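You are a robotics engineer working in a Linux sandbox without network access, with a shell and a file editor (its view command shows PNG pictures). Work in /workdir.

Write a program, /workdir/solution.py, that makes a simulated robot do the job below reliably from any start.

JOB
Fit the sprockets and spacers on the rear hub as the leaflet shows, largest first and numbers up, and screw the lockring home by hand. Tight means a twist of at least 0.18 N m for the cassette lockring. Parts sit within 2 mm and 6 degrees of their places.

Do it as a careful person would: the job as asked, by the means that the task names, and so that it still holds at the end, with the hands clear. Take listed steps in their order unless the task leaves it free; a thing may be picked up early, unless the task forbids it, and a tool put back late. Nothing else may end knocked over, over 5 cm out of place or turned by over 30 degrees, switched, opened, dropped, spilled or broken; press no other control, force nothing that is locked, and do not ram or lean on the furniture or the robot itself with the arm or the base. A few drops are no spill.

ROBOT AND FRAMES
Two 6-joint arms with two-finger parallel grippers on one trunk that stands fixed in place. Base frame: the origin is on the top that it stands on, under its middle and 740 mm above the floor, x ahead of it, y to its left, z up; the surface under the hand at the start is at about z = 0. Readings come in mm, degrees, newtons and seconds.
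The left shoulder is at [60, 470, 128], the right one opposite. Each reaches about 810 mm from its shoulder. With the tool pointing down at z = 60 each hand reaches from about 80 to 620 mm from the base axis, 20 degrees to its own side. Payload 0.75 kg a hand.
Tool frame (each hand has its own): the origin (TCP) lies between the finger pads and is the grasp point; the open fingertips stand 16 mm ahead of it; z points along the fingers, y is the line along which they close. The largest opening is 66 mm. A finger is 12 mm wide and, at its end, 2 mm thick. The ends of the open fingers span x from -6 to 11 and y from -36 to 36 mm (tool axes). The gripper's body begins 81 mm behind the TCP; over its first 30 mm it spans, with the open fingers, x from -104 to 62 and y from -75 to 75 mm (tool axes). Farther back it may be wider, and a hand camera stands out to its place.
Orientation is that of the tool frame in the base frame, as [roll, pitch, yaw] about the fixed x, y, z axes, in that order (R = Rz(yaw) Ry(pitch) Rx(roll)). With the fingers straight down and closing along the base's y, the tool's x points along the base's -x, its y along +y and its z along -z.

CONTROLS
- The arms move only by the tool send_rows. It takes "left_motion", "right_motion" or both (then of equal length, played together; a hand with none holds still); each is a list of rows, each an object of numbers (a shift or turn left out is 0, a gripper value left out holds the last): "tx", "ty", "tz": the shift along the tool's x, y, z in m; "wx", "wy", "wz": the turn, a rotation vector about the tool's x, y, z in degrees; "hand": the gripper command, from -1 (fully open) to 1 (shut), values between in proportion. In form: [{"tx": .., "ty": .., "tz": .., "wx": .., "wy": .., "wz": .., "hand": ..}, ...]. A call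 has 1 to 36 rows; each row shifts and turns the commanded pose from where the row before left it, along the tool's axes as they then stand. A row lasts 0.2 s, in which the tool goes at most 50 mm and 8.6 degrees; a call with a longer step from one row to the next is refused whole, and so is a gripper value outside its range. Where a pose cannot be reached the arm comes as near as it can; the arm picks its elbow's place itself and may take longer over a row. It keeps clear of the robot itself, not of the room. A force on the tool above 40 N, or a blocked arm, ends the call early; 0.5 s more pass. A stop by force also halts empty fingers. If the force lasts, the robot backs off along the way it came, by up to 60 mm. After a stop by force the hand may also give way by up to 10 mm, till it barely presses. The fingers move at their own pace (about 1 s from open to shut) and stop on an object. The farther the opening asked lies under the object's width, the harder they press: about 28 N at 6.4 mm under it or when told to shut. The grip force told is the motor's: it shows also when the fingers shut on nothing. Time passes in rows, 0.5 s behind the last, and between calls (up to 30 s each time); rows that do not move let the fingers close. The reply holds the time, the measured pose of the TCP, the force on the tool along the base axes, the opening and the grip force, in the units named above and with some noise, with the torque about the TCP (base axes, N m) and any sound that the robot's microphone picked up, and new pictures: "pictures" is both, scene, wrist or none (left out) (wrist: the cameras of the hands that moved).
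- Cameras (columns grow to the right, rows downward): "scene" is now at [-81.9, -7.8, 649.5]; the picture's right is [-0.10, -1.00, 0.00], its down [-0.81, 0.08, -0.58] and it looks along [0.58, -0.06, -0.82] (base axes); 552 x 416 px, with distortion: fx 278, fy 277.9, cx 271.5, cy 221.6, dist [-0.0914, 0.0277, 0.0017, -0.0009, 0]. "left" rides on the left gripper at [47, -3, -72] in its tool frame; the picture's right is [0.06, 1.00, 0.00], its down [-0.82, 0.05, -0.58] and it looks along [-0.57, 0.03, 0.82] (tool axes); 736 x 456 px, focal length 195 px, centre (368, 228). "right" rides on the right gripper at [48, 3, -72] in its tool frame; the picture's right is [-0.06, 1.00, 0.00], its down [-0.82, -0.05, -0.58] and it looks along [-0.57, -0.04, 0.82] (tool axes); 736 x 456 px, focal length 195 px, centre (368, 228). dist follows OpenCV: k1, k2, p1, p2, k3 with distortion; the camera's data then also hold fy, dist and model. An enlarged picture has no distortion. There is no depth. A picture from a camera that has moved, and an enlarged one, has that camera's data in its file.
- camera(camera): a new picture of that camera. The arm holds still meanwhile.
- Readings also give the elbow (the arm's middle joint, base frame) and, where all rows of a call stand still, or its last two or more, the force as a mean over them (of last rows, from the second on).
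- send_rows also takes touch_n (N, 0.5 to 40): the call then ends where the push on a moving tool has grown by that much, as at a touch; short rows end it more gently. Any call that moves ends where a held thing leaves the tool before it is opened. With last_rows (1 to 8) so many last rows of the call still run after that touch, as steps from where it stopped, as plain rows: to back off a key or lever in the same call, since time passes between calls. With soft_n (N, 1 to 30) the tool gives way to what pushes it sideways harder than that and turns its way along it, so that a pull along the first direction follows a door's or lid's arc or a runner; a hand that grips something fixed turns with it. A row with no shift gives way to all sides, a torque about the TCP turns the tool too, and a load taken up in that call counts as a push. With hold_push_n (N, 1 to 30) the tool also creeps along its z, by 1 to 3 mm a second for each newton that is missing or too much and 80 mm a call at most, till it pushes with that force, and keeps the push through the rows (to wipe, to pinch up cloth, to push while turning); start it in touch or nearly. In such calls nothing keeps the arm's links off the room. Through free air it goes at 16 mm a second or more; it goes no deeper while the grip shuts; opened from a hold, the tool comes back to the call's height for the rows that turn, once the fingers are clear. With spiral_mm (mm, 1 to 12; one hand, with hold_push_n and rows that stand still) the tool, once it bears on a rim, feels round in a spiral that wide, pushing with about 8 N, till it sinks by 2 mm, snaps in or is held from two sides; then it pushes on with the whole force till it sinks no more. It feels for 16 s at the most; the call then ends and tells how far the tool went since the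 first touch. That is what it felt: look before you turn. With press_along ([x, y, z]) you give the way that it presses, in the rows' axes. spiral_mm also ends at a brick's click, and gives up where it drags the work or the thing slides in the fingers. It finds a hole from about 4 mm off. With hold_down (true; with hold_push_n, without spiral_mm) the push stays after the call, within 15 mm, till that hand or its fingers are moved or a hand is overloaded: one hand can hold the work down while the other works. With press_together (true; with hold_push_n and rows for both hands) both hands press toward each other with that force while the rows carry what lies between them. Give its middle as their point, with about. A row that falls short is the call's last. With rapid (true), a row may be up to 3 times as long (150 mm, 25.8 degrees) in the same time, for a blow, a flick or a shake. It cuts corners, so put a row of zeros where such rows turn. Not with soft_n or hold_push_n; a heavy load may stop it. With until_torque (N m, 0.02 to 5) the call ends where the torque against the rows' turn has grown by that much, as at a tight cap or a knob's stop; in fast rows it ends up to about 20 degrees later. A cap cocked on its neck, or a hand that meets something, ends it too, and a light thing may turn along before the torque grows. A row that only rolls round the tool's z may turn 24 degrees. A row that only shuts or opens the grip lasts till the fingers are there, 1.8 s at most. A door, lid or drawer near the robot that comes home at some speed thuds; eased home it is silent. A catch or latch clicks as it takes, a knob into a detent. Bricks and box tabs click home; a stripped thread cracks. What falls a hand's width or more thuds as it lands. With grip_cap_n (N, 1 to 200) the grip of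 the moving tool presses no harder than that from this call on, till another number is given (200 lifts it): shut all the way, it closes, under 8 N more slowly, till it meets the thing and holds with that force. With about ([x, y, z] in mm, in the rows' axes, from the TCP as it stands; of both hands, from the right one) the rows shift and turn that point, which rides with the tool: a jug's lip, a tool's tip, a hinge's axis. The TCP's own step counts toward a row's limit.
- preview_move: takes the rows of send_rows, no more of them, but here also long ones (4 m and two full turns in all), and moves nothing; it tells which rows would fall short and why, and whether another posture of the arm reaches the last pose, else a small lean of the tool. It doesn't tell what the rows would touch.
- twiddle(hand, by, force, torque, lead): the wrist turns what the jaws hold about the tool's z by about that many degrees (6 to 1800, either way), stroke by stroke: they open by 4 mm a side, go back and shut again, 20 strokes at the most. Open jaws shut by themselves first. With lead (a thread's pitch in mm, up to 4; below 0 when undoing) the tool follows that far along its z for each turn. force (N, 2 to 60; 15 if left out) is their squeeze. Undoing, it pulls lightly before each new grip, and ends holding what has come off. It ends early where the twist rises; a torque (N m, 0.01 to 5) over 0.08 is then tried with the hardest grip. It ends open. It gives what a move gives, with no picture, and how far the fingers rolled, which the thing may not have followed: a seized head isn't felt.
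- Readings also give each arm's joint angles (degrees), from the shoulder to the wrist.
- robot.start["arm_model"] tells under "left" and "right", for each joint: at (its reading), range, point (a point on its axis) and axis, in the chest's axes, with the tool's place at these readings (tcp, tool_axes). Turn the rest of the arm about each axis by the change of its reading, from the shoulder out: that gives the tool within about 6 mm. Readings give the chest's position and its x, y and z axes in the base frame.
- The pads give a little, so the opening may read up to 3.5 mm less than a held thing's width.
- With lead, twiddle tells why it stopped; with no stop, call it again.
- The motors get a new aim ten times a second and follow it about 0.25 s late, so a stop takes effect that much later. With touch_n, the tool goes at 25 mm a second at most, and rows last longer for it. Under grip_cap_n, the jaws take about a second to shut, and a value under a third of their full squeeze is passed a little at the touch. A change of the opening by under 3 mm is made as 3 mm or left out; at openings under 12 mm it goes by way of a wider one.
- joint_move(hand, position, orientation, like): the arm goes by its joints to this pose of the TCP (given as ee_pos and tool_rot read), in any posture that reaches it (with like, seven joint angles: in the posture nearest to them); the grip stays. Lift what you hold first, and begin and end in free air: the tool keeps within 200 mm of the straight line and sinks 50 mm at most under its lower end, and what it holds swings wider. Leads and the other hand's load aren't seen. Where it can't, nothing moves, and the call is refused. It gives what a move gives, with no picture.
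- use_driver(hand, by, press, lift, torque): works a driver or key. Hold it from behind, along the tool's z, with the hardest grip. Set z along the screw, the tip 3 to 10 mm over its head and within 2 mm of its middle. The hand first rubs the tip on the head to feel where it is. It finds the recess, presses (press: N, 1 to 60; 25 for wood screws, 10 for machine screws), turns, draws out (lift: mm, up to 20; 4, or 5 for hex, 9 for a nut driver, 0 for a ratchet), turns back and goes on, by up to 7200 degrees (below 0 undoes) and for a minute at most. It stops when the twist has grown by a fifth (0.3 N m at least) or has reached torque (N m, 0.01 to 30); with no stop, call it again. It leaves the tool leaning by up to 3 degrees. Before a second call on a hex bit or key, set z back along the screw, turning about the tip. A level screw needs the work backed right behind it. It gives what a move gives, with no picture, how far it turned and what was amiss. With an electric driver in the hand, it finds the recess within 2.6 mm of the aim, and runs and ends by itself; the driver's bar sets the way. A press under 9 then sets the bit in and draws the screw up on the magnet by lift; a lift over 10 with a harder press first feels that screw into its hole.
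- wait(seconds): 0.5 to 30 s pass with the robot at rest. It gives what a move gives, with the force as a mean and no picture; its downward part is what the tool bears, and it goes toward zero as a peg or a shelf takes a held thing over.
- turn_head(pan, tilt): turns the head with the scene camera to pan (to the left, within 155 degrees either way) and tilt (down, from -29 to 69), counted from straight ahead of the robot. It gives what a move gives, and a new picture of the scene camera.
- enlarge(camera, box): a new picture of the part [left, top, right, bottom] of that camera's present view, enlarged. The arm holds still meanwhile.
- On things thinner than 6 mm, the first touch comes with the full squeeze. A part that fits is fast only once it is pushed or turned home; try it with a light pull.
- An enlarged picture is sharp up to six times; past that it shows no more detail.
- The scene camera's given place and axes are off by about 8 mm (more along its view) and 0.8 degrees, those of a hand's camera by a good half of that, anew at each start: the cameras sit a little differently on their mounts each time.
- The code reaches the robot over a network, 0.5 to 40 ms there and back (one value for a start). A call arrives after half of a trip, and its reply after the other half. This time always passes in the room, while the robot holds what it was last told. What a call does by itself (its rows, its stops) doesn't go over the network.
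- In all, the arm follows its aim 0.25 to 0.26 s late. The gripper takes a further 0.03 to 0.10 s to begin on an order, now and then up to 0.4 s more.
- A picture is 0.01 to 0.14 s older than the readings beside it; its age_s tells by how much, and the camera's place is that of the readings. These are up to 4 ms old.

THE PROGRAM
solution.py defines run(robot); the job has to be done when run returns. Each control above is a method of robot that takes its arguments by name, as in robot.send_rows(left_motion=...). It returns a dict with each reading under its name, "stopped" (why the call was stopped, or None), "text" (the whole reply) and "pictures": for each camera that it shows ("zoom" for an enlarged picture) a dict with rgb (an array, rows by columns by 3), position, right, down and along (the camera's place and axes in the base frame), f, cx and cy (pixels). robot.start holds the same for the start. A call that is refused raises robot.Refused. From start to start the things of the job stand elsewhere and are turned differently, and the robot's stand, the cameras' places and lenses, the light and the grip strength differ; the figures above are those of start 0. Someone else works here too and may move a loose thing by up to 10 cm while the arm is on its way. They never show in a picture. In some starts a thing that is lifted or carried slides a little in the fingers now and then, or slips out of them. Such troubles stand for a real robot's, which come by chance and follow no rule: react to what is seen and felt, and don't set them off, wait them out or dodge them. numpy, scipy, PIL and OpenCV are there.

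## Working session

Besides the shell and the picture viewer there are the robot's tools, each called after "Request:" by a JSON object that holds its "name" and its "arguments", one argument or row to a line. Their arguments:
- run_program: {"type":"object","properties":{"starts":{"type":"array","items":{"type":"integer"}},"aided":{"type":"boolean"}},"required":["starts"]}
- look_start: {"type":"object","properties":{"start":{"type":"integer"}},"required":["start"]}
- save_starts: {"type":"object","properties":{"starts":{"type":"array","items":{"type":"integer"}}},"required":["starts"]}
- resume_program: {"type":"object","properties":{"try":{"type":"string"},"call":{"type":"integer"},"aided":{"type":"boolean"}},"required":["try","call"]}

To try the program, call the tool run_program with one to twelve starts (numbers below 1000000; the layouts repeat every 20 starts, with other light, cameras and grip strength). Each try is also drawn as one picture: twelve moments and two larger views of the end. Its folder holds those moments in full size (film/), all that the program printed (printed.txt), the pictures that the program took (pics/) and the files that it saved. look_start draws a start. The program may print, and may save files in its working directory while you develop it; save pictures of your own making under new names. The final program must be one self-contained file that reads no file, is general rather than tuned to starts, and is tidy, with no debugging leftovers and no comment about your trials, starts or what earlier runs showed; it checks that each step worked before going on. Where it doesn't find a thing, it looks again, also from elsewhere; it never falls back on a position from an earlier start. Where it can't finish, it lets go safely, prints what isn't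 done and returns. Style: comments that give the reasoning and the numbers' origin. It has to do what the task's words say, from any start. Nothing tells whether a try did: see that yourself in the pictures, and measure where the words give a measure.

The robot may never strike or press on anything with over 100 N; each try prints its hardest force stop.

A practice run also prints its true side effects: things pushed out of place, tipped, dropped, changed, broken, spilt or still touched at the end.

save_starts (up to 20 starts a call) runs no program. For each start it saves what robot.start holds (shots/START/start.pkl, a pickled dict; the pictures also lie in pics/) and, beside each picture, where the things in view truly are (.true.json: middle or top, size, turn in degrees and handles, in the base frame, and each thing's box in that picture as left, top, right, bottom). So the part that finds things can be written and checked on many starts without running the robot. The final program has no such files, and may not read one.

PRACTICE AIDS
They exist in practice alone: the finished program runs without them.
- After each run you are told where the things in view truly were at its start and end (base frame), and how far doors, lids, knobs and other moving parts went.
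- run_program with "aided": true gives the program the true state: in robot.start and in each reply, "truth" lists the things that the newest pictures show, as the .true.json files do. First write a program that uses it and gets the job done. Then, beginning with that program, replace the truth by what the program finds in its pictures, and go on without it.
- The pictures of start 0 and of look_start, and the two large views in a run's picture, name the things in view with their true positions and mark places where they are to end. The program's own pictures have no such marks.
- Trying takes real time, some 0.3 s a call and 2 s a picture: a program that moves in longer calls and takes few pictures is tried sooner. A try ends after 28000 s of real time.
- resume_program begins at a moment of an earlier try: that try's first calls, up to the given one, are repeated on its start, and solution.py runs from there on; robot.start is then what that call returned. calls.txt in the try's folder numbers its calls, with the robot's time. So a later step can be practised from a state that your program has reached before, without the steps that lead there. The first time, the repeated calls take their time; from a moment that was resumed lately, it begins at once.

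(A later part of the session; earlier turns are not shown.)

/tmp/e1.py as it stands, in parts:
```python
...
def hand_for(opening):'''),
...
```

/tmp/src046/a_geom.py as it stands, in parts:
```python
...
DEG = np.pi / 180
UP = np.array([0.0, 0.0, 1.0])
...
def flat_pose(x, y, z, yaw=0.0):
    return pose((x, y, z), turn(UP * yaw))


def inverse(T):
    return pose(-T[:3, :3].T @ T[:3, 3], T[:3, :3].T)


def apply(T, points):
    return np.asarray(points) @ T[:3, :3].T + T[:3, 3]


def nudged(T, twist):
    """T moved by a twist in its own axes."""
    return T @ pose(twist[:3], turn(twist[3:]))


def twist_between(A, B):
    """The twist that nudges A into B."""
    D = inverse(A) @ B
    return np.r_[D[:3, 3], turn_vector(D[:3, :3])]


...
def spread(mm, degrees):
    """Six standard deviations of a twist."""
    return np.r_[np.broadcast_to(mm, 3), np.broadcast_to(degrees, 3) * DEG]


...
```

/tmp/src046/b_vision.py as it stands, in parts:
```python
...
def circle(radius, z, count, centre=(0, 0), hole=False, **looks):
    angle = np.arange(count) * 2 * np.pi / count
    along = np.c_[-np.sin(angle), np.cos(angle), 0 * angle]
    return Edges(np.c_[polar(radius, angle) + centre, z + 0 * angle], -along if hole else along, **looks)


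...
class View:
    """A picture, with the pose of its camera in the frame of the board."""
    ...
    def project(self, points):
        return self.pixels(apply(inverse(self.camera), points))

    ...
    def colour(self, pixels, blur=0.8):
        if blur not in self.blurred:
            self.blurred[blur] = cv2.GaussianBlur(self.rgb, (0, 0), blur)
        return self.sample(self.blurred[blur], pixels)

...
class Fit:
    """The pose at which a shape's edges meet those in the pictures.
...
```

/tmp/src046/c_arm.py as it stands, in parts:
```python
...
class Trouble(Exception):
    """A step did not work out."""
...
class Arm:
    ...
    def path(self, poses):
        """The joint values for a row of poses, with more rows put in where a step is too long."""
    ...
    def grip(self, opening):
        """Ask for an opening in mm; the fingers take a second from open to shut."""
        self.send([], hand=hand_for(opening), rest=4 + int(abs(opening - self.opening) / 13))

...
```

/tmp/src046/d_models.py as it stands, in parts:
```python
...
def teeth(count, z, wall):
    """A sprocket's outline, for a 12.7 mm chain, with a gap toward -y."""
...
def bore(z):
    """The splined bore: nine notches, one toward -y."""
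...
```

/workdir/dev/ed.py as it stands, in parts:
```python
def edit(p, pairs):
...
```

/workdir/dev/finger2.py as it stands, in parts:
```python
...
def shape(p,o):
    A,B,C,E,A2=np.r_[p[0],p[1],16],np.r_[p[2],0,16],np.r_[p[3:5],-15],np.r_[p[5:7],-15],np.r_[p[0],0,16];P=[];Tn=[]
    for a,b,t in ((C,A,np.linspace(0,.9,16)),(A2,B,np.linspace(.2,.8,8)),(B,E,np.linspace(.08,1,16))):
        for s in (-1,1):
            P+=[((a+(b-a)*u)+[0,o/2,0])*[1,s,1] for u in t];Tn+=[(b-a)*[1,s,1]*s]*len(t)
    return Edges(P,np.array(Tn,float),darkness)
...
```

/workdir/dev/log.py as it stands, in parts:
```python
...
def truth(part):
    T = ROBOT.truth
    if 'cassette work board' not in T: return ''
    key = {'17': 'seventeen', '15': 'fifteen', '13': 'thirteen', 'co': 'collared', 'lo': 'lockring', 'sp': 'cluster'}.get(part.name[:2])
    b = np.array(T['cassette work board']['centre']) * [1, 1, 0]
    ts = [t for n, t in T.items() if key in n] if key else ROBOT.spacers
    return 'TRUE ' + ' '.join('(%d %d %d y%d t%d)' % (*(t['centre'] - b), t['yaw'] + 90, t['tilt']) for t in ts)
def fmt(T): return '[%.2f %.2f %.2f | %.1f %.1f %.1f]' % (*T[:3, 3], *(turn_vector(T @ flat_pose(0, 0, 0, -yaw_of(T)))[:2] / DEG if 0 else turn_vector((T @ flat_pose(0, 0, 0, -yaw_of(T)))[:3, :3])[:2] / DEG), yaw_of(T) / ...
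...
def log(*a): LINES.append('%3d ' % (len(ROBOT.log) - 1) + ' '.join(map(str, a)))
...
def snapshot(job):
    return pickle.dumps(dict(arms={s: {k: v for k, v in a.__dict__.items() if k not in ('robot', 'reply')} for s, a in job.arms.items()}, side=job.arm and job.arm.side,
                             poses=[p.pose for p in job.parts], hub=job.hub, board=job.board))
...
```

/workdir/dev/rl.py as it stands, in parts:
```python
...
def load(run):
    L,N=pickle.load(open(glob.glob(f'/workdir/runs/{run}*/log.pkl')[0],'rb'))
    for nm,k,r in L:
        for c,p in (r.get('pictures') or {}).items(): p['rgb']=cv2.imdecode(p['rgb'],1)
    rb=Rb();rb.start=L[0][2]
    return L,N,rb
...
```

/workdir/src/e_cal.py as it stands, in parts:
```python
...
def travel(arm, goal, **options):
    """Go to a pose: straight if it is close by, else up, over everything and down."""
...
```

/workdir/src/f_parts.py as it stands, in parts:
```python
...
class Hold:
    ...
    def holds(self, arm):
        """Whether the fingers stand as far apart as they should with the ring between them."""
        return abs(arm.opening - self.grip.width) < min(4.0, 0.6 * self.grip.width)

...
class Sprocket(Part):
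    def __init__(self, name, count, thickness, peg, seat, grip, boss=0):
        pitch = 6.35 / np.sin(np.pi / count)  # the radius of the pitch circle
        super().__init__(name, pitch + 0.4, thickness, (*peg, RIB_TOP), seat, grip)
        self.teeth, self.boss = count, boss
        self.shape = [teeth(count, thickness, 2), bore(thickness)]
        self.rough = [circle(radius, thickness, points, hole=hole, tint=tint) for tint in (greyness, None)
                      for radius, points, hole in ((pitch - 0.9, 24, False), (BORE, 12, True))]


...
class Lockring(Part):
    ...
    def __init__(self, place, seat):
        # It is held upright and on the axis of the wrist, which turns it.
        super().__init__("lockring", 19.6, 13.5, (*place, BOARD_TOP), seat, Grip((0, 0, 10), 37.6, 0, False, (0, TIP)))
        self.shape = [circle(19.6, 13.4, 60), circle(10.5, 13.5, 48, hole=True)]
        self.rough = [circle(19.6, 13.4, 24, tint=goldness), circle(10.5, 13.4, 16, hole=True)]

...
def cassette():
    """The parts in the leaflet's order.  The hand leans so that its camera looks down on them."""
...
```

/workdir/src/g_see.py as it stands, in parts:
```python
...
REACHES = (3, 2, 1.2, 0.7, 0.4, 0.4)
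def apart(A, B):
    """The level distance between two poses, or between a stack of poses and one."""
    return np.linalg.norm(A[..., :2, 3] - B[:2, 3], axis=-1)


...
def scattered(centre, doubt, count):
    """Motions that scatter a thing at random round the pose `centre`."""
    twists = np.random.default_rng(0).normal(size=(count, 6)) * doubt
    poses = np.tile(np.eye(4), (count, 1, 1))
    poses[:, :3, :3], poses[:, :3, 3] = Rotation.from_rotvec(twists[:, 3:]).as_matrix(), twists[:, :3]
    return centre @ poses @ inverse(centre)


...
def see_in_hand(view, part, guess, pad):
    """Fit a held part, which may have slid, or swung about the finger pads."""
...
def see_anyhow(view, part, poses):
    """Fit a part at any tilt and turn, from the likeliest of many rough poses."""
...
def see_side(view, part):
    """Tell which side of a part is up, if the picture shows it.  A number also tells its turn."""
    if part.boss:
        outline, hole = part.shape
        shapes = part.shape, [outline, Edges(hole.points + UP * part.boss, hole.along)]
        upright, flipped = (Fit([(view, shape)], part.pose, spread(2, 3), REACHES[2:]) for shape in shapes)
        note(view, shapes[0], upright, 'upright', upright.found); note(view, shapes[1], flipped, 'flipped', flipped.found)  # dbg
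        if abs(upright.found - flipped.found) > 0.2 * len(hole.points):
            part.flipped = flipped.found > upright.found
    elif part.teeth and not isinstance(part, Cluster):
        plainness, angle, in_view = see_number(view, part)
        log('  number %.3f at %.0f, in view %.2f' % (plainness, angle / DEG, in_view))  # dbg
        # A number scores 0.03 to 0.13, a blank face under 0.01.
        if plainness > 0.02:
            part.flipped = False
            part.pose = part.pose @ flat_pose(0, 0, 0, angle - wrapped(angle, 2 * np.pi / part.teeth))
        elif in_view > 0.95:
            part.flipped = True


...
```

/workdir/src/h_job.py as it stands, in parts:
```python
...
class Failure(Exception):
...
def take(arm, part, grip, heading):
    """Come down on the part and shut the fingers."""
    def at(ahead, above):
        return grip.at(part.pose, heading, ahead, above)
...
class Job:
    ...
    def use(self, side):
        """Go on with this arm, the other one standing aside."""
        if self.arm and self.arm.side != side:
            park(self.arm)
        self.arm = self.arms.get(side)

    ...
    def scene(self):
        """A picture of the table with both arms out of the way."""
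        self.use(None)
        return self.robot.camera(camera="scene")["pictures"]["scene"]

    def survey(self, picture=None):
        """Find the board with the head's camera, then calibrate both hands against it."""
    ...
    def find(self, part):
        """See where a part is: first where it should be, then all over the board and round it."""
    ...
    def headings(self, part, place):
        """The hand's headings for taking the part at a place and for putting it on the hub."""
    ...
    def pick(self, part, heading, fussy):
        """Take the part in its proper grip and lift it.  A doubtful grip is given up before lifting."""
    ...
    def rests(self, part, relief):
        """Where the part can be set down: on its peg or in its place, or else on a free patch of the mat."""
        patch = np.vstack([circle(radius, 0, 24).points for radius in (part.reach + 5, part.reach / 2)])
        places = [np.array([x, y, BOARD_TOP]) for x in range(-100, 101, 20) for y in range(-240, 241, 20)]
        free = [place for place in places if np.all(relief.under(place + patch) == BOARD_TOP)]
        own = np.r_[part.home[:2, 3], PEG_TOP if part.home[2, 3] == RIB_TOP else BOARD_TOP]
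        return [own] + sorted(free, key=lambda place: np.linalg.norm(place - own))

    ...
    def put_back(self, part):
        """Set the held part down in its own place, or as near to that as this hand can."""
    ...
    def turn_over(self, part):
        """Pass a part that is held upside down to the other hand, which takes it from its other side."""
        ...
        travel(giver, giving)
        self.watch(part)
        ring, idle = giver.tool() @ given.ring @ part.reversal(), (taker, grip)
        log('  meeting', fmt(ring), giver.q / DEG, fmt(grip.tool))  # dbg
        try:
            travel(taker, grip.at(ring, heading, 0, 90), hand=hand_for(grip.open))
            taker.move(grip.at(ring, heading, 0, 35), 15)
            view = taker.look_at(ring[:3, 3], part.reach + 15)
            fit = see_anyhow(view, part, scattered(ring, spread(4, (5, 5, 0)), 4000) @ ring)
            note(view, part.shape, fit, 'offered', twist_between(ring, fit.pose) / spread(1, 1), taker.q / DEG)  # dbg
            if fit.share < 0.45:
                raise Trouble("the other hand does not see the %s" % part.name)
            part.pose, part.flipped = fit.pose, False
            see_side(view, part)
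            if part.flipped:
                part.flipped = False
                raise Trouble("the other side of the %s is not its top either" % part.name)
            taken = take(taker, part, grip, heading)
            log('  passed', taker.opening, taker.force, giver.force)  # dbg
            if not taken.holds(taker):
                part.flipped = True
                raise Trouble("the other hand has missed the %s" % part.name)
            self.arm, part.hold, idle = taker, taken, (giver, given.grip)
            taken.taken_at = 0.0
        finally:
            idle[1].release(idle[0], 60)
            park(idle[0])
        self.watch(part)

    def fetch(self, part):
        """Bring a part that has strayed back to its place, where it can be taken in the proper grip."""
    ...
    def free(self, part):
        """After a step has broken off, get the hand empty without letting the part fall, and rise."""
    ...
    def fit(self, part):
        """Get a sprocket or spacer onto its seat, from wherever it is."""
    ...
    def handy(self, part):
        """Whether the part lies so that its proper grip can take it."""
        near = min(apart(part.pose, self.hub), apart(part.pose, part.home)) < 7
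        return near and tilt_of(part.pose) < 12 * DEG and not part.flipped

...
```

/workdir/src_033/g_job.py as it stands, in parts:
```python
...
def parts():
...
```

```bash
cd /workdir && cut -c1-210 runs/052*/lines.txt | grep -v "station\|press " | head -150
```

```text
 16 right calibrated [1.14 0.85 1.34 0.56 1.04 1.07 1.27]
 32 left calibrated [1.08 1.45 1.51 1.97 1.51 1.49 2.84]
 35 STATE
 35 ==  15-tooth sprocket
 39  located  [-64.62 -115.02 47.97 | 0.0 -0.1 -0.0] sh 0.97
 44  held     [-65.01 -114.32 48.18 | -0.0 -0.3 0.1] sh 0.92 moved [-0.39  0.7   0.18 -0.04 -0.31  0.11] 61.9
 44    grip: depth -0.2 tilt 0.3 61.9
 47  held     [-64.94 -114.52 183.15 | -0.0 -0.6 0.0] sh 0.75 moved [ 0.05  0.22  0.06  0.11 -0.15  0.06] 61.9
 51  held     [66.92 6.47 292.54 | 84.0 -5.0 171.9] sh 0.18 moved [ 6.58  3.89 -4.26  5.26  3.51 -4.22] 61.6
 51   meeting [73.40 0.84 296.76 | -90.4 0.2 0.6] [ 40.32  21.91  74.9   79.05  76.   -28.64] [-3.81 -23.87 13.07 | 0.0 177.0 180.0]
 57  offered  [81.38 -0.68 290.92 | -83.0 -20.9 -2.8] sh 0.24 [  8.07   5.74  -1.46   6.76 -13.47 -17.02] [ 39.42  -3.7  116.17 109.16  53.38 148.17]
 62 TROUBLE the other hand does not see the 15-tooth sprocket TRUE (62 1 296 y-6 t90)
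 63  held     [75.53 3.15 295.40 | 81.8 -14.5 172.5] sh 0.20 moved [-2.15  1.31 -0.33  6.7   9.81  2.6 ] 61.6
 67  held     [-56.73 -109.54 76.46 | -0.8 0.6 0.5] sh 0.90 moved [ 8.33  5.26 -0.37 -0.63  0.86  0.4 ] 61.6
 71   put back [-65.00 -115.00 52.00 | 0.0 0.0 0.0] [1.65 0.14 -4.24 | -0.0 -0.2 0.3]
 77  located  [-63.67 -114.00 48.22 | 0.0 -0.1 0.4] sh 0.95
 77 FOUND [-63.67 -114.00 48.00 | 0.0 0.0 0.4] False TRUE (-64 -114 49 y0 t0)
 80 RECOVERED TRUE (-64 -114 49 y0 t0)
 80 ==  collared sprocket
 84  located  [-65.05 -209.82 48.73 | 0.0 0.0 -0.0] sh 0.88
 89  held     [-64.91 -208.84 48.52 | 0.5 0.1 0.3] sh 0.75 moved [0.15 0.98 0.52 0.55 0.09 0.37] 46.0
 89    grip: depth 0.4 tilt 0.5 46.0
 92  held     [-67.27 -209.63 177.86 | 0.3 0.2 0.2] sh 0.62 moved [-0.17  0.1  -0.06 -0.74  0.13 -0.05] 46.0
 96  held     [73.60 9.22 296.14 | 89.7 0.4 179.6] sh 0.61 moved [ 0.07 -0.36 -0.18  0.06 -0.18 -0.05] 46.0
 96   meeting [73.64 1.22 296.18 | -90.3 -0.4 1.0] [ 40.4   22.57  73.85  78.76  76.48 -28.57] [-3.81 -19.87 16.07 | 0.0 177.0 180.0]
100  offered  [75.04 -12.25 293.06 | -86.5 7.6 -117.0] sh 0.24 [   1.38    3.18  -13.46   -2.85    6.86 -112.67] [  36.53   -1.01  113.04  103.38   55.53 -148.81]
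103 TROUBLE the other hand does not see the collared sprocket TRUE (72 6 297 y134 t89)
104  held     [71.93 8.68 298.71 | 89.8 0.2 179.5] sh 0.63 moved [ 1.7  -2.54  0.55 -0.11  0.14  0.12] 46.0
108  held     [-65.35 -210.30 75.90 | -0.2 -0.1 0.0] sh 0.71 moved [-0.27  0.29  0.47 -0.14  0.14 -0.02] 46.0
112   put back [-65.00 -210.00 52.00 | 0.0 0.0 0.0] [-1.18 0.82 -4.98 | -0.0 -0.6 -0.0]
118  located  [-67.71 -210.14 48.24 | 0.0 -0.1 -0.6] sh 0.45
118  anyhow   [-67.28 -210.27 50.20 | 1.3 -7.5 -1.2] sh 0.78 TRUE (-68 -211 52 y-1 t8)
118  upright  [-67.28 -210.27 50.20 | 1.3 -7.4 -1.2] sh 0.77 132
118  flipped  [-67.28 -210.26 50.11 | 1.4 -7.3 -1.2] sh 0.53 90
118 FOUND [-67.28 -210.27 50.20 | 1.3 -7.5 -1.2] False TRUE (-68 -211 52 y-1 t8)
121 RECOVERED TRUE (-68 -211 52 y-1 t8)
121 ==  lockring
125  located  [-81.67 -0.12 30.24 | -0.3 -0.1 -0.0] sh 0.68
130  held     [-82.20 -1.20 30.07 | -0.5 -0.8 -0.0] sh 0.77 moved [-0.52 -1.08  0.07 -0.5  -0.78  0.  ] 38.0
130    grip: depth 1.3 tilt 0.8 38.0
133  held     [-83.15 0.81 169.31 | 0.4 -0.5 -0.0] sh 0.76 moved [-0.42  0.14  0.17  0.43  0.18 -0.  ] 38.0
137  held     [71.84 -21.33 299.74 | -84.3 3.6 147.8] sh 0.73 moved [ 1.48 -1.25 -1.63 -4.05 -5.19 -0.1 ] 37.7
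137   meeting [72.71 -0.94 301.75 | 95.5 -4.1 27.3] [ 43.66   4.08 110.56 112.56  52.46  74.33] [-3.81 0.00 24.07 | 0.0 177.0 180.0]
143  offered  [72.10 -0.87 305.05 | 94.5 -8.2 24.4] sh 0.54 [ 1.09  3.15 -0.37 -1.89 -1.85 -0.11] [ 43.39   2.66 117.18 127.21  55.78 134.55]
143  upright  [72.19 -1.02 305.02 | 94.5 -8.7 24.1] sh 0.55 59
143  flipped  [71.69 0.07 305.28 | 95.4 -6.4 25.6] sh 0.52 56
146   passed 37.7 [-2.2 -2.8  0.2] [ 3.4 -2.  -3.6]
151  held     [72.08 -0.27 305.46 | 96.9 -9.1 23.9] sh 0.44 moved [ 0.12  0.35 -0.63  1.89 -1.53 -0.01] 37.7
155  held     [-80.05 -0.86 54.63 | -0.8 1.7 -13.2] sh 0.48 moved [-0.38  0.07 -0.35 -1.09  1.48  0.01] 37.7
157   put back [-80.00 0.00 30.00 | 0.0 0.0 -13.6] [-0.63 0.65 -6.39 | 0.3 0.1 -0.1]
162 LAID [-80.10 0.90 23.61 | 0.3 -0.1 -13.7] TRUE (-81 0 37 y-10 t180)
165  located  [-82.94 2.77 29.65 | 0.1 0.1 -3.0] sh 0.36
165  anyhow   [-80.27 0.19 23.43 | -0.6 -0.6 0.3] sh 0.64 TRUE (-81 0 37 y-10 t180)
165  upright  [-80.26 0.20 23.42 | -0.6 -0.6 0.3] sh 0.66 71
165  flipped  [-79.79 -0.06 22.68 | -1.3 -1.8 0.3] sh 0.71 77
165 FOUND [-80.27 0.19 23.43 | -0.6 -0.6 0.3] False TRUE (-81 0 37 y-10 t180)
168 RECOVERED TRUE (-81 0 37 y-10 t180)
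168 ==  13-tooth sprocket
172  located  [55.39 -109.92 48.63 | 0.0 -0.0 -0.0] sh 0.98
179  held     [55.68 -109.11 48.59 | 0.2 -0.2 0.2] sh 0.84 moved [ 0.29  0.8   0.59  0.17 -0.22  0.24] 53.8
179    grip: depth 1.7 tilt 0.3 53.8
182  held     [54.91 -111.12 184.70 | 0.2 0.0 0.2] sh 0.68 moved [-0.21  0.04 -0.04 -0.13 -0.04  0.06] 53.8
186  held     [72.35 2.75 299.22 | 89.9 0.5 -179.9] sh 0.66 moved [ 0.   -0.24 -0.61  0.25 -0.2  -0.03] 53.8
186   meeting [72.36 0.75 299.23 | -90.1 -0.5 0.6] [ 40.45  22.    74.43  79.27  76.02 -29.13] [-3.81 -21.87 13.07 | 0.0 177.0 180.0]
192  offered  [81.83 -1.45 297.06 | -80.9 3.9 -35.5] sh 0.22 [  9.46   2.13  -2.26   8.07   5.6  -33.11] [ 39.75  -4.24 116.48 109.08  52.47 147.84]
197 TROUBLE the other hand does not see the 13-tooth sprocket TRUE (70 1 302 y-58 t90)
198  held     [70.24 2.28 303.80 | 90.2 0.3 -179.7] sh 0.67 moved [ 2.13 -4.56  0.47 -0.31  0.17  0.38] 53.8
202  held     [64.16 -104.70 79.43 | -0.3 1.4 0.9] sh 0.87 moved [ 8.26  5.39  0.01 -0.53  1.41  0.94] 53.6
206   put back [55.00 -110.00 52.00 | 0.0 0.0 0.0] [0.08 0.27 -3.93 | 0.0 -0.5 -0.2]
212  located  [56.47 -108.80 48.69 | -0.0 -0.0 0.0] sh 0.95
212 FOUND [56.47 -108.80 48.00 | 0.0 0.0 0.0] False TRUE (56 -109 49 y0 t0)
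215 RECOVERED TRUE (56 -109 49 y0 t0)
215 ==  17-tooth sprocket
219  located  [60.35 -214.99 48.77 | 0.0 -0.1 -0.0] sh 0.98
226  held     [59.31 -216.31 50.21 | 1.8 2.7 6.4] sh 0.94 moved [-1.04 -1.32  2.21  1.92  2.55  6.44] 65.0
226    grip: depth -0.9 tilt 3.0 65.0
229  held     [56.48 -216.38 188.32 | 5.4 -3.8 6.7] sh 0.88 moved [ 0.23  0.23 -0.91  2.7  -7.09  0.24] 65.0
233  held     [76.59 2.53 299.78 | 88.4 4.7 -176.8] sh 0.81 moved [-3.81 -1.46 -0.4   1.33 -2.99  0.42] 63.4
233   meeting [76.70 0.53 299.83 | -91.4 -4.8 2.9] [ 41.7   24.03  78.14  88.63  79.52 -25.55] [-3.81 -25.88 13.07 | 0.0 177.0 180.0]
239  offered  [75.96 0.16 301.15 | -91.4 -5.5 3.3] sh 0.71 [-0.76 -1.31 -0.37 -0.09 -0.4  -0.02] [ 40.75  -5.24 118.07 113.27  50.26 142.23]
239   number 0.000 at 147, in view 0.84
245   passed 19.2 [-1.7  1.8  0.1] [-0.6  0.7 -0.3]
251  held     [77.02 -0.92 300.64 | -91.6 -4.6 0.8] sh 0.62 moved [ 1.    0.54 -1.12 -0.14  0.55 -1.9 ] 19.2
251 TROUBLE the 17-tooth sprocket cannot be set down TRUE (77 1 300 y241 t89)
252  held     [77.28 -0.69 300.82 | -91.5 -4.4 0.8] sh 0.65 moved [ 0.28 -0.18  0.21  0.1   0.11  0.15] 19.2
252   free: the 17-tooth sprocket cannot be set down
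253  held     [77.30 -0.83 300.63 | -91.5 -4.2 0.6] sh 0.65 moved [ 0.01  0.19 -0.13 -0.02  0.16 -0.08] 19.2
253   free: the 17-tooth sprocket cannot be set down
262  hub      [30.01 0.02 153.00 | 0.0 -0.0 0.0] sh 0.86
262  SEATED   [29.78 0.34 141.06 | 0.1 0.6 0.2] sh 0.16 137
262  anyhow   [26.03 -10.00 152.47 | -14.9 -16.0 93.4] sh 0.17 TRUE (-119 76 66 y75 t90)
266  hub      [29.96 -0.04 152.99 | -0.0 0.0 -0.1] sh 0.77
266  SEATED   [29.84 0.28 135.78 | -0.5 0.6 0.2] sh 0.17 137
266  anyhow   [30.53 -11.01 146.39 | 2.6 24.9 159.6] sh 0.20 TRUE (-119 76 66 y75 t90)
268    change [-100.   83.] 98
268    change [  59. -190.] 94
268    change [  11. -205.] 43
268    change [  23. -154.] 40
273  anyhow   [-94.44 101.11 66.80 | 1.0 20.6 -141.9] sh 0.12 TRUE (-119 76 66 y75 t90)
274  anyhow   [-82.29 81.65 67.96 | -34.1 4.0 -87.4] sh 0.15 TRUE (-119 76 66 y75 t90)
280  anyhow   [-45.20 -119.78 65.24 | -29.8 37.6 -58.6] sh 0.17 TRUE (-119 76 66 y75 t90)
281  anyhow   [55.20 -112.61 58.11 | -26.8 8.4 -43.7] sh 0.24 TRUE (-119 76 66 y75 t90)
284  anyhow   [63.02 -207.18 69.59 | 51.1 0.4 -122.7] sh 0.13 TRUE (-119 76 66 y75 t90)
285  anyhow   [61.95 -207.39 67.88 | 48.6 6.5 -30.2] sh 0.13 TRUE (-119 76 66 y75 t90)
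289  anyhow   [45.05 -231.78 63.64 | 21.8 26.9 97.9] sh 0.09 TRUE (-119 76 66 y75 t90)
290  anyhow   [42.18 -219.22 68.90 | 30.7 30.3 19.3] sh 0.07 TRUE (-119 76 66 y75 t90)
294  anyhow   [52.74 -119.02 58.24 | 25.2 27.7 -141.5] sh 0.15 TRUE (-119 76 66 y75 t90)
295  anyhow   [52.00 -119.83 60.60 | 25.2 28.0 111.8] sh 0.12 TRUE (-119 76 66 y75 t90)
299  anyhow   [12.40 -11.03 30.31 | 1.5 -0.8 10.0] sh 0.19 TRUE (-119 76 66 y75 t90)
300  anyhow   [24.58 1.26 33.99 | 13.0 8.4 23.3] sh 0.20 TRUE (-119 76 66 y75 t90)
304  anyhow   [52.38 -33.44 29.87 | 0.3 1.8 -101.9] sh 0.21 TRUE (-119 76 66 y75 t90)
305  anyhow   [55.48 -106.37 39.07 | 25.0 0.7 39.7] sh 0.27 TRUE (-119 76 66 y75 t90)
311  anyhow   [20.94 170.38 79.63 | -1.8 -38.1 141.1] sh 0.13 TRUE (-119 76 66 y75 t90)
312  anyhow   [25.77 189.29 79.35 | -31.3 -27.0 166.0] sh 0.17 TRUE (-119 76 66 y75 t90)
316  anyhow   [-96.85 80.44 70.12 | -36.8 -1.7 130.9] sh 0.21 TRUE (-119 76 66 y75 t90)
317  anyhow   [-77.31 76.70 69.30 | -39.9 2.2 -147.8] sh 0.20 TRUE (-119 76 66 y75 t90)
323  anyhow   [-63.93 -113.86 47.79 | 0.1 -1.2 0.4] sh 0.35 TRUE (-119 76 66 y75 t90)
324  anyhow   [-64.20 -115.15 33.42 | 13.1 -19.4 -47.4] sh 0.29 TRUE (-119 76 66 y75 t90)
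330  anyhow   [-99.01 84.80 65.23 | 44.2 -1.6 -33.3] sh 0.18 TRUE (-119 76 66 y75 t90)
331  anyhow   [-84.07 82.13 70.00 | 47.8 -4.8 -165.7] sh 0.20 TRUE (-119 76 66 y75 t90)
337  anyhow   [58.88 -232.39 65.74 | 12.1 35.6 85.2] sh 0.08 TRUE (-119 76 66 y75 t90)
338  anyhow   [89.69 -135.47 66.14 | -39.3 2.7 158.8] sh 0.15 TRUE (-119 76 66 y75 t90)
344  anyhow   [69.06 179.81 67.17 | 5.3 -10.0 166.6] sh 0.15 TRUE (-119 76 66 y75 t90)
345  anyhow   [63.60 192.90 77.01 | 17.7 -10.7 -65.9] sh 0.16 TRUE (-119 76 66 y75 t90)
352  anyhow   [-64.04 -208.97 24.39 | 4.4 10.2 5.9] sh 0.20 TRUE (-119 76 66 y75 t90)
353  anyhow   [-64.55 -211.69 30.02 | 13.6 12.4 158.5] sh 0.20 TRUE (-119 76 66 y75 t90)
360  anyhow   [-1.57 183.20 78.42 | -5.1 42.6 -158.5] sh 0.24 TRUE (-119 76 66 y75 t90)
361  anyhow   [1.33 200.44 83.87 | 29.8 32.0 164.0] sh 0.25 TRUE (-119 76 66 y75 t90)
364 GAVE UP the 17-tooth sprocket is not found TRUE (-119 76 66 y75 t90)
364 DONE
```

```bash
cd /workdir && cat dev/show.py && python3 dev/show.py 052 51,57,100,143,165,192,239,251 480
```

```text
exec(open('/workdir/dev/rl.py').read())
L,N,rb=load(sys.argv[1])
zs=[i for i,(nm,k,r) in enumerate(L) if 'zoom' in (r.get('pictures') or {})]
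a=sys.argv[2]
sel=eval('zs[%s]'%a) if ':' in a else [int(x) for x in a.split(',')]
w=int(sys.argv[3]) if len(sys.argv)>3 else 500
ims=[]
for i in sel:
    for p in L[i][2]['pictures'].values():
        img=(255*(p['rgb']/255.)**.7).astype(np.uint8).copy()
        for j,t,k in N:
            if j==i and t=='fit': overlay(View(p,k['cam']),[Edges(P,A,None,W) for P,A,W in k['shape']],k['pose'],img,(255,0,255) if k['tag']=='hub' else (0,255,0))
        cv2.putText(img,str(i),(5,30),0,1,(255,0,0),2);ims.append(img)
sheet(ims,cols=min(len(ims),max(1,1500//w)),w=w)
```

View /tmp/a.png

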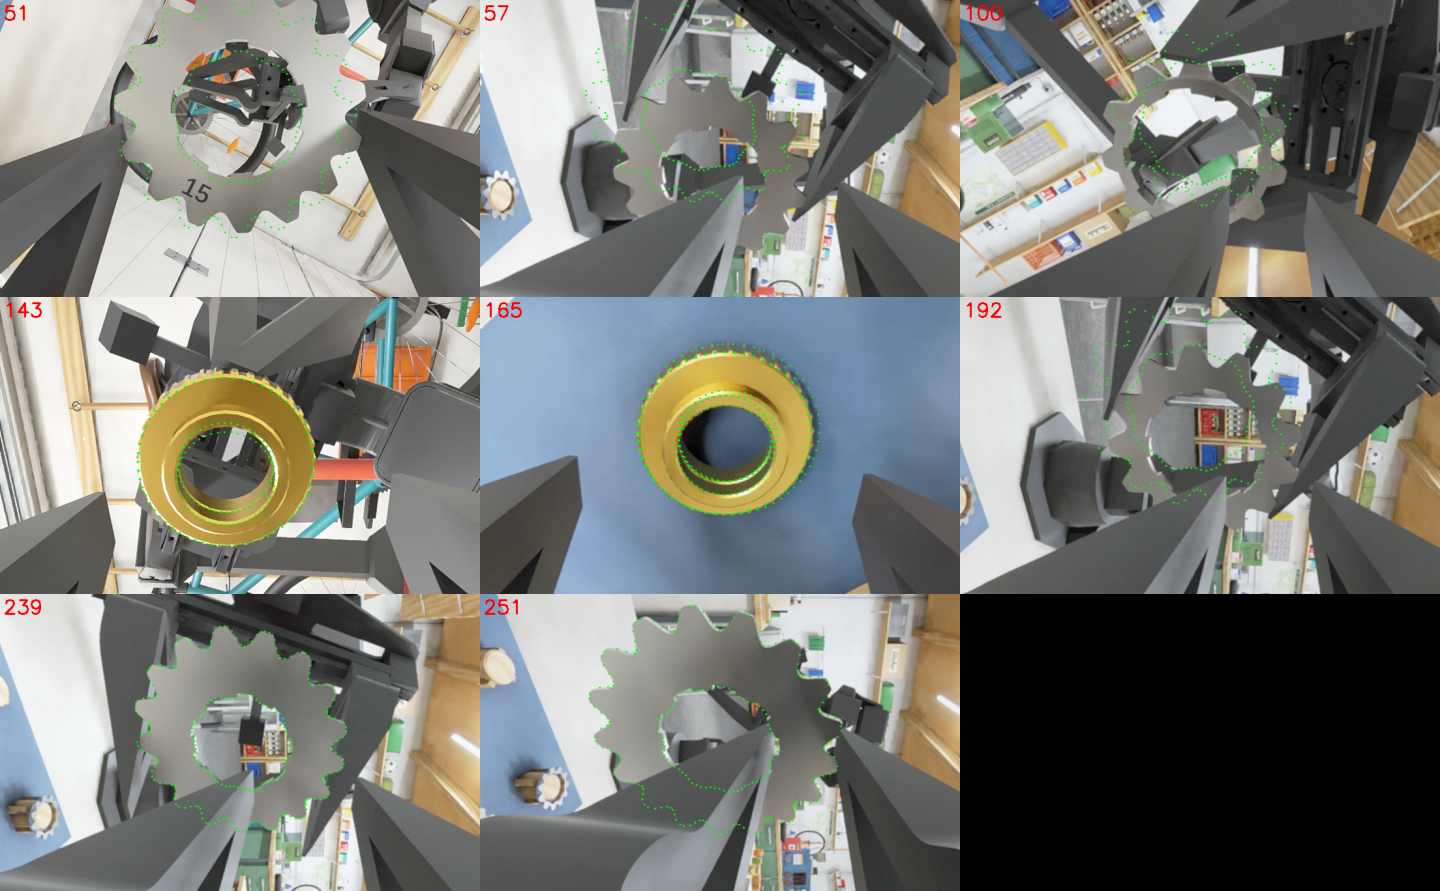

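```bash
cd /workdir && cat > /tmp/t.py <<'EOF'
exec(open('/workdir/dev/rl.py').read())
note=log=lambda *a,**k:None
P=cassette(); ring=P[8]
L,N,rb=load('052')
def vw(i,tag):
    n=[n for j,k,n in N if j==i and k=='fit' and n['tag']==tag][0]
    return View(L[i][2]['pictures']['zoom'],n['cam']),n['pose']
v,T=vw(165,'anyhow')
T=Fit([(v,[ring.shape[0],circle(10.5,20.5,48,hole=True)])],flat_pose(-80.27,0.19,23.3),spread((2,2,.3),.3),REACHES[2:]).pose; print(T[:3,3])
for z in (13.4,20.5):
    r=np.arange(8,22,.1); a=np.linspace(0,2*np.pi,180)
    pts=np.dstack([np.outer(r,np.cos(a)),np.outer(r,np.sin(a)),np.full((len(r),len(a)),z)])
    im=v.colour(v.project(apply(T,pts)))
    g=np.linalg.norm(np.diff(im,axis=0),axis=2); m=np.median(g,1)
    print(z,[(round(r[i]+.05,2),round(m[i],1)) for i in range(1,len(m)-1) if m[i]>m[i-1] and m[i]>m[i+1] and m[i]>2.5])
# offered views with the near fit
for i,k in((57,4),(100,7),(192,6),(239,2),(143,8)):
    v,T=vw(i,'offered')
    l=[x for x in open(glob.glob('runs/052*/lines.txt')[0]) if x.startswith('%3d  offered'%i)][0]
    tw=np.array(l.split('[')[2].split(']')[0].split(),float)*spread(1,1)
    ring0=T@inverse(nudged(np.eye(4),tw))
    f=see_in_hand(v,P[k],ring0,ring0); print(i,f.share,twist_between(ring0,f.pose)/spread(1,1))
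EOF
python3 /tmp/t.py
```

```text
[-80.38   0.41  23.36]
13.4 [(np.float64(10.65), np.float32(15.7)), (np.float64(11.45), np.float32(13.4)), (np.float64(13.55), np.float32(5.0)), (np.float64(19.75), np.float32(20.4))]
20.5 [(np.float64(10.35), np.float32(23.0)), (np.float64(11.05), np.float32(18.0)), (np.float64(13.25), np.float32(9.4)), (np.float64(13.75), np.float32(11.4))]
57 0.1932367149758454 [ 4.11 -0.22 -4.18  9.74 -7.55  5.6 ]
100 0.3157894736842105 [-0.89 -0.3  -1.04 -0.84 -0.93  0.26]
192 0.4603174603174603 [-0.98 -1.82 -1.32  0.83 -0.75 -0.44]
239 0.6577777777777778 [-0.77 -1.3  -0.4  -0.06 -0.52 -0.04]
143 0.46296296296296297 [ 0.65  2.6   0.62 -1.85  5.43  1.23]
```

```bash
cd /workdir && cat > /tmp/t.py <<'EOF'
exec(open('/workdir/dev/rl.py').read())
import os
P=cassette(); ring=P[8]; col=P[7]
F={8:[ring.shape[0],circle(10.4,20.5,48,hole=True),circle(13.75,20.5,48)],7:[col.shape[0],bore(8)]}
for d in sorted(sum([glob.glob(f'/workdir/runs/{r}*') for r in ('038','046','052')],[])):
    L,N,rb=load(os.path.basename(d))
    for i,k,n in N:
        if k=='fit' and 'shape' in n and n['tag'] in('located','anyhow','offered') and n['share']>0.5:
            for j in F:
                p=P[j]
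                if len(p.shape)==len(n['shape']) and p.shape[0].points.shape==n['shape'][0][0].shape and 'zoom' in (L[i][2].get('pictures') or {}):
                    v=View(L[i][2]['pictures']['zoom'],n['cam'])
                    a,b=(Fit([(v,s)],n['pose'],spread(2,3),REACHES[2:]) for s in (p.shape,F[j]))
                    print(j,os.path.basename(d),i,n['tag'],'z %.1f'%n['pose'][2,3],'%.2f %.2f  %d %d'%(a.share,b.share,a.found,b.found))
EOF
python3 /tmp/t.py | sort -s -k1,1
```

```text
7 038_start41 214 located z 48.9 0.87 0.57  149 98
7 038_start41 249 anyhow z 42.6 0.89 0.56  153 95
7 038_start41 252 anyhow z 42.4 0.58 0.42  100 71
7 038_start41 276 located z 48.7 0.84 0.54  144 93
7 038_start46 230 located z 49.0 0.87 0.54  149 92
7 038_start46 252 anyhow z 44.9 0.86 0.54  147 93
7 038_start46 268 anyhow z 44.8 0.89 0.56  153 96
7 038_start46 272 anyhow z 45.1 0.56 0.40  96 69
7 038_start46 298 located z 49.0 0.86 0.56  147 95
7 046_start23 261 located z 48.4 0.84 0.58  143 99
7 046_start23 274 located z 48.2 0.84 0.58  143 100
7 046_start23 365 located z 48.3 0.85 0.56  146 95
7 046_start24 235 located z 49.5 0.82 0.52  141 89
7 046_start24 249 located z 49.3 0.87 0.56  149 95
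7 046_start24 261 located z 49.2 0.89 0.56  152 96
7 046_start24 273 located z 49.4 0.87 0.56  148 96
7 046_start25 241 located z 48.2 0.83 0.53  142 91
7 046_start26 280 located z 49.1 0.82 0.53  140 90
7 046_start26 294 located z 49.1 0.86 0.56  147 96
7 046_start28 230 located z 48.2 0.82 0.57  141 97
7 046_start33 236 located z 48.5 0.82 0.52  140 89
7 046_start35 237 located z 48.6 0.92 0.60  158 102
7 046_start36 437 located z 49.0 0.88 0.57  151 97
7 052_start2 84 located z 48.7 0.89 0.56  153 95
7 052_start2 118 anyhow z 50.2 0.77 0.53  132 90
8 038_start41 282 located z 30.0 0.85 0.35  92 54
8 038_start41 345 anyhow z 29.0 0.76 0.37  82 57
8 038_start41 349 anyhow z 29.6 0.81 0.31  88 49
8 038_start41 353 anyhow z 29.7 0.61 0.30  66 47
8 038_start41 366 anyhow z 29.9 0.80 0.30  86 47
8 038_start46 304 located z 30.0 0.78 0.33  84 51
8 038_start46 356 anyhow z 29.7 0.59 0.33  64 51
8 038_start46 360 anyhow z 29.6 0.74 0.32  80 50
8 038_start46 362 anyhow z 29.7 0.72 0.28  78 43
8 038_start46 382 located z 29.8 0.80 0.30  86 47
8 046_start23 393 located z 30.4 0.62 0.24  67 38
8 046_start23 393 anyhow z 30.3 0.66 0.24  71 37
8 046_start24 304 located z 30.7 0.69 0.29  74 45
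8 046_start25 270 located z 30.1 0.76 0.33  82 51
8 046_start26 325 located z 30.5 0.64 0.32  69 50
8 046_start26 325 anyhow z 30.4 0.64 0.24  69 37
8 046_start28 257 located z 29.8 0.77 0.28  83 43
8 046_start33 267 located z 30.5 0.56 0.32  60 50
8 046_start33 267 anyhow z 31.4 0.60 0.23  65 36
8 046_start35 269 anyhow z 30.0 0.69 0.42  75 66
8 046_start35 272 anyhow z 28.2 0.54 0.32  58 50
8 046_start35 277 anyhow z 30.0 0.84 0.32  91 50
8 046_start35 297 anyhow z 26.1 0.69 0.49  74 77
8 046_start35 301 anyhow z 29.8 0.87 0.32  94 50
8 046_start35 305 anyhow z 28.6 0.52 0.30  56 47
8 046_start35 326 located z 29.7 0.88 0.34  95 53
8 046_start36 465 anyhow z 29.9 0.86 0.33  93 52
8 046_start36 470 anyhow z 29.2 0.81 0.32  88 50
8 046_start36 494 anyhow z 30.5 0.44 0.34  47 53
8 046_start36 497 anyhow z 29.9 0.57 0.21  62 32
8 046_start36 515 located z 29.9 0.81 0.31  88 49
8 052_start2 125 located z 30.2 0.71 0.27  77 42
8 052_start2 143 offered z 305.0 0.55 0.41  59 64
8 052_start2 165 anyhow z 23.4 0.66 0.74  71 115
```

```bash
cd /workdir && cat > /tmp/e4.py <<'EOF'
exec(open('/workdir/dev/ed.py').read())
edit('h_job.py', [
(("            fit = see_anyhow(view, part, scattered(ring, spread(4, (5, 5, 0))", "            taken = take(taker"),
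'''            fit = see_in_hand(view, part, ring, ring)
            note(view, part.shape, fit, 'offered', twist_between(ring, fit.pose) / spread(1, 1), taker.q / DEG)  # dbg
            # The cluttered room behind it spoils some of its edges.
            if fit.share < 0.3:
                raise Trouble("the other hand does not see the %s" % part.name)
            part.pose = fit.pose
            see_side(view, part)
'''),
("""            if not taken.holds(taker):
                part.flipped = True
""", """            part.flipped = not taken.holds(taker)
            if part.flipped:
"""),
("for radius in (part.reach + 5, part.reach / 2)", "for radius in (part.reach + 3, part.reach / 2)"),
])
edit('g_see.py', [
(("        outline, hole = part.shape\n", "    elif part.teeth and not"),
'''        upright, flipped = (Fit([(view, shape)], part.pose, spread(2, 3), REACHES[2:]).found
                            for shape in (part.shape, part.flipped_shape))
        log('  upright %d flipped %d' % (upright, flipped))  # dbg
        # The right side finds half as many edge points again as the wrong one.
        if not upright < flipped < 1.2 * upright:
            part.flipped = flipped > upright
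'''),
])
edit('f_parts.py', [
("        self.shape = [teeth(count, thickness, 2), bore(thickness)]\n", "        self.shape = [teeth(count, thickness, 2), bore(thickness)]\n        self.flipped_shape = [self.shape[0], bore(thickness + boss)]\n"),
("        self.rough = [circle(19.6, 13.4, 24, tint=goldness)", "        self.flipped_shape = [self.shape[0], circle(10.4, 20.5, 48, hole=True), circle(13.75, 20.5, 48)]\n        self.rough = [circle(19.6, 13.4, 24, tint=goldness)"),
])
EOF
python3 /tmp/e4.py && cat > dev/x24.py <<'EOF'
def true_pose(part, job):
    job.scene(); return truth(part)
def experiment(robot):
    job = Job(robot); job.survey(robot.start["pictures"]["scene"])
    job.fit(job.parts[0]); job.fit(job.parts[1]); job.scene()
    open('state.pkl', 'wb').write(snapshot(job)); log('STATE')
    for k in ORDER:
        part = job.parts[k]; log('== ', part.name)
        job.before = job.scene()
        try:
            job.find(part)
            first, second = job.headings(part, part.pose)
            travel(job.arm, part.grip.at(part.pose, first, 0, 28), hand=hand_for(part.grip.open))
            job.pick(part, first, False)
            job.turn_over(part)
            part.flipped = True
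            job.put_back(part)
            part.flipped = False; part.strayed = True
            log('LAID', fmt(part.pose), true_pose(part, job))
        except Trouble as t:
            log('TROUBLE', t, truth(part)); job.free(part)
        try:
            for n in range(6):
                try:
                    job.find(part); log('FOUND', fmt(part.pose), part.flipped, truth(part))
                    if apart(part.pose, part.home) < 7 and job.handy(part): log('RECOVERED', true_pose(part, job)); break
                    job.fetch(part)
                except Trouble as t:
                    log('TROUBLE', t, truth(part)); job.free(part)
        except Failure as f: log('GAVE UP', f, true_pose(part, job))
    job.use(None)
ORDER = (4, 7, 8, 6, 2)
EOF
./build.sh x24
```

```text
(no output)
```

Request:
{"name": "run_program", "arguments": {
  "starts": [3,0],
  "aided": true
}}

```text
start 3: the program ran to its end; ended at 1006 s after 414 calls; force stops 0; side effects: none; picture: runs/053_start3/film.png
truly, at the start (base frame, mm): sprocket cluster middle [285.0, 195.0, 54.0], turned -90.0 degrees; spacer ring middle [160.0, 245.0, 50.0], turned -90.0 degrees; seventeen-tooth sprocket middle [300.0, -195.0, 49.0], turned -90.0 degrees; spacer ring middle [160.0, 177.0, 50.0], turned -90.0 degrees; fifteen-tooth sprocket middle [175.0, -95.0, 49.0], turned -90.0 degrees; spacer ring middle [160.0, 109.0, 50.0], turned -90.0 degrees; thirteen-tooth sprocket middle [295.0, -90.0, 49.0], turned -90.0 degrees; collared sprocket middle [175.0, -190.0, 51.0], turned -90.0 degrees; cassette lockring middle [158.0, 20.0, 37.0], turned -90.0 degrees; rear hub middle [270.0, 20.0, 92.0], turned -90.0 degrees; cassette work board middle [240.0,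 20.0, 26.0], turned -90.0 degrees; cassette leaflet middle [532.0, 59.0, 133.0], turned -91.0 degrees
truly, at the end (base frame, mm): sprocket cluster middle [270.0, 21.0, 128.0], turned -90.0 degrees; spacer ring middle [160.0, 245.0, 50.0], turned -90.0 degrees; seventeen-tooth sprocket middle [300.0, -195.0, 49.0], turned -90.0 degrees; spacer ring middle [160.0, 177.0, 50.0], turned -90.0 degrees; fifteen-tooth sprocket middle [175.0, -93.0, 49.0], turned -89.0 degrees; spacer ring middle [270.0, 20.0, 135.0], turned -112.0 degrees; thirteen-tooth sprocket middle [295.0, -91.0, 49.0], turned -90.0 degrees; collared sprocket middle [176.0, -189.0, 51.0], turned -89.0 degrees; cassette lockring middle [158.0, 20.0, 37.0], turned -94.0 degrees; rear hub middle [270.0, 21.0, 92.0], turned -90.0 degrees; cassette work board middle [240.0, 20.0, 26.0], turned -90.0 degrees; cassette leaflet middle [532.0, 59.0, 133.0], turned -91.0 degrees; spares tin middle [560.0, -465.0, 28.0], turned -96.0 degrees; abrasives box middle [560.0, 505.0, 35.0], turned -86.0 degrees
414 DONE

start 0: the program ran to its end; ended at 1391 s after 606 calls; force stops 0; side effects: none; picture: runs/053_start0/film.png
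truly, at the start (base frame, mm): sprocket cluster middle [385.0, 195.0, 54.0], turned -90.0 degrees; spacer ring middle [260.0, 245.0, 50.0], turned -90.0 degrees; seventeen-tooth sprocket middle [400.0, -195.0, 49.0], turned -90.0 degrees; spacer ring middle [260.0, 177.0, 50.0], turned -90.0 degrees; fifteen-tooth sprocket middle [275.0, -95.0, 49.0], turned -90.0 degrees; spacer ring middle [260.0, 109.0, 50.0], turned -90.0 degrees; thirteen-tooth sprocket middle [395.0, -90.0, 49.0], turned -90.0 degrees; collared sprocket middle [275.0, -190.0, 51.0], turned -90.0 degrees; cassette lockring middle [258.0, 20.0, 37.0], turned -90.0 degrees; rear hub middle [370.0, 20.0, 92.0], turned -90.0 degrees; cassette work board middle [340.0, 20.0, 26.0], turned -90.0 degrees; cassette leaflet middle [609.0, 77.0, 133.0], turned -84.0 degrees
truly, at the end (base frame, mm): sprocket cluster middle [370.0, 20.0, 128.0], turned -90.0 degrees; spacer ring middle [260.0, 245.0, 50.0], turned -90.0 degrees; seventeen-tooth sprocket middle [401.0, -195.0, 49.0], turned -87.0 degrees; spacer ring middle [260.0, 177.0, 50.0], turned -90.0 degrees; fifteen-tooth sprocket middle [274.0, -95.0, 49.0], turned -90.0 degrees; spacer ring middle [370.0, 20.0, 135.0], turned -102.0 degrees; thirteen-tooth sprocket middle [396.0, -89.0, 49.0], turned -89.0 degrees; collared sprocket middle [275.0, -190.0, 51.0], turned -90.0 degrees; cassette lockring middle [258.0, 22.0, 37.0], turned 178.0 degrees; rear hub middle [370.0, 20.0, 92.0], turned -90.0 degrees; cassette work board middle [340.0, 20.0, 26.0], turned -90.0 degrees; cassette leaflet middle [609.0, 77.0, 133.0], turned -84.0 degrees
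606 DONE
```

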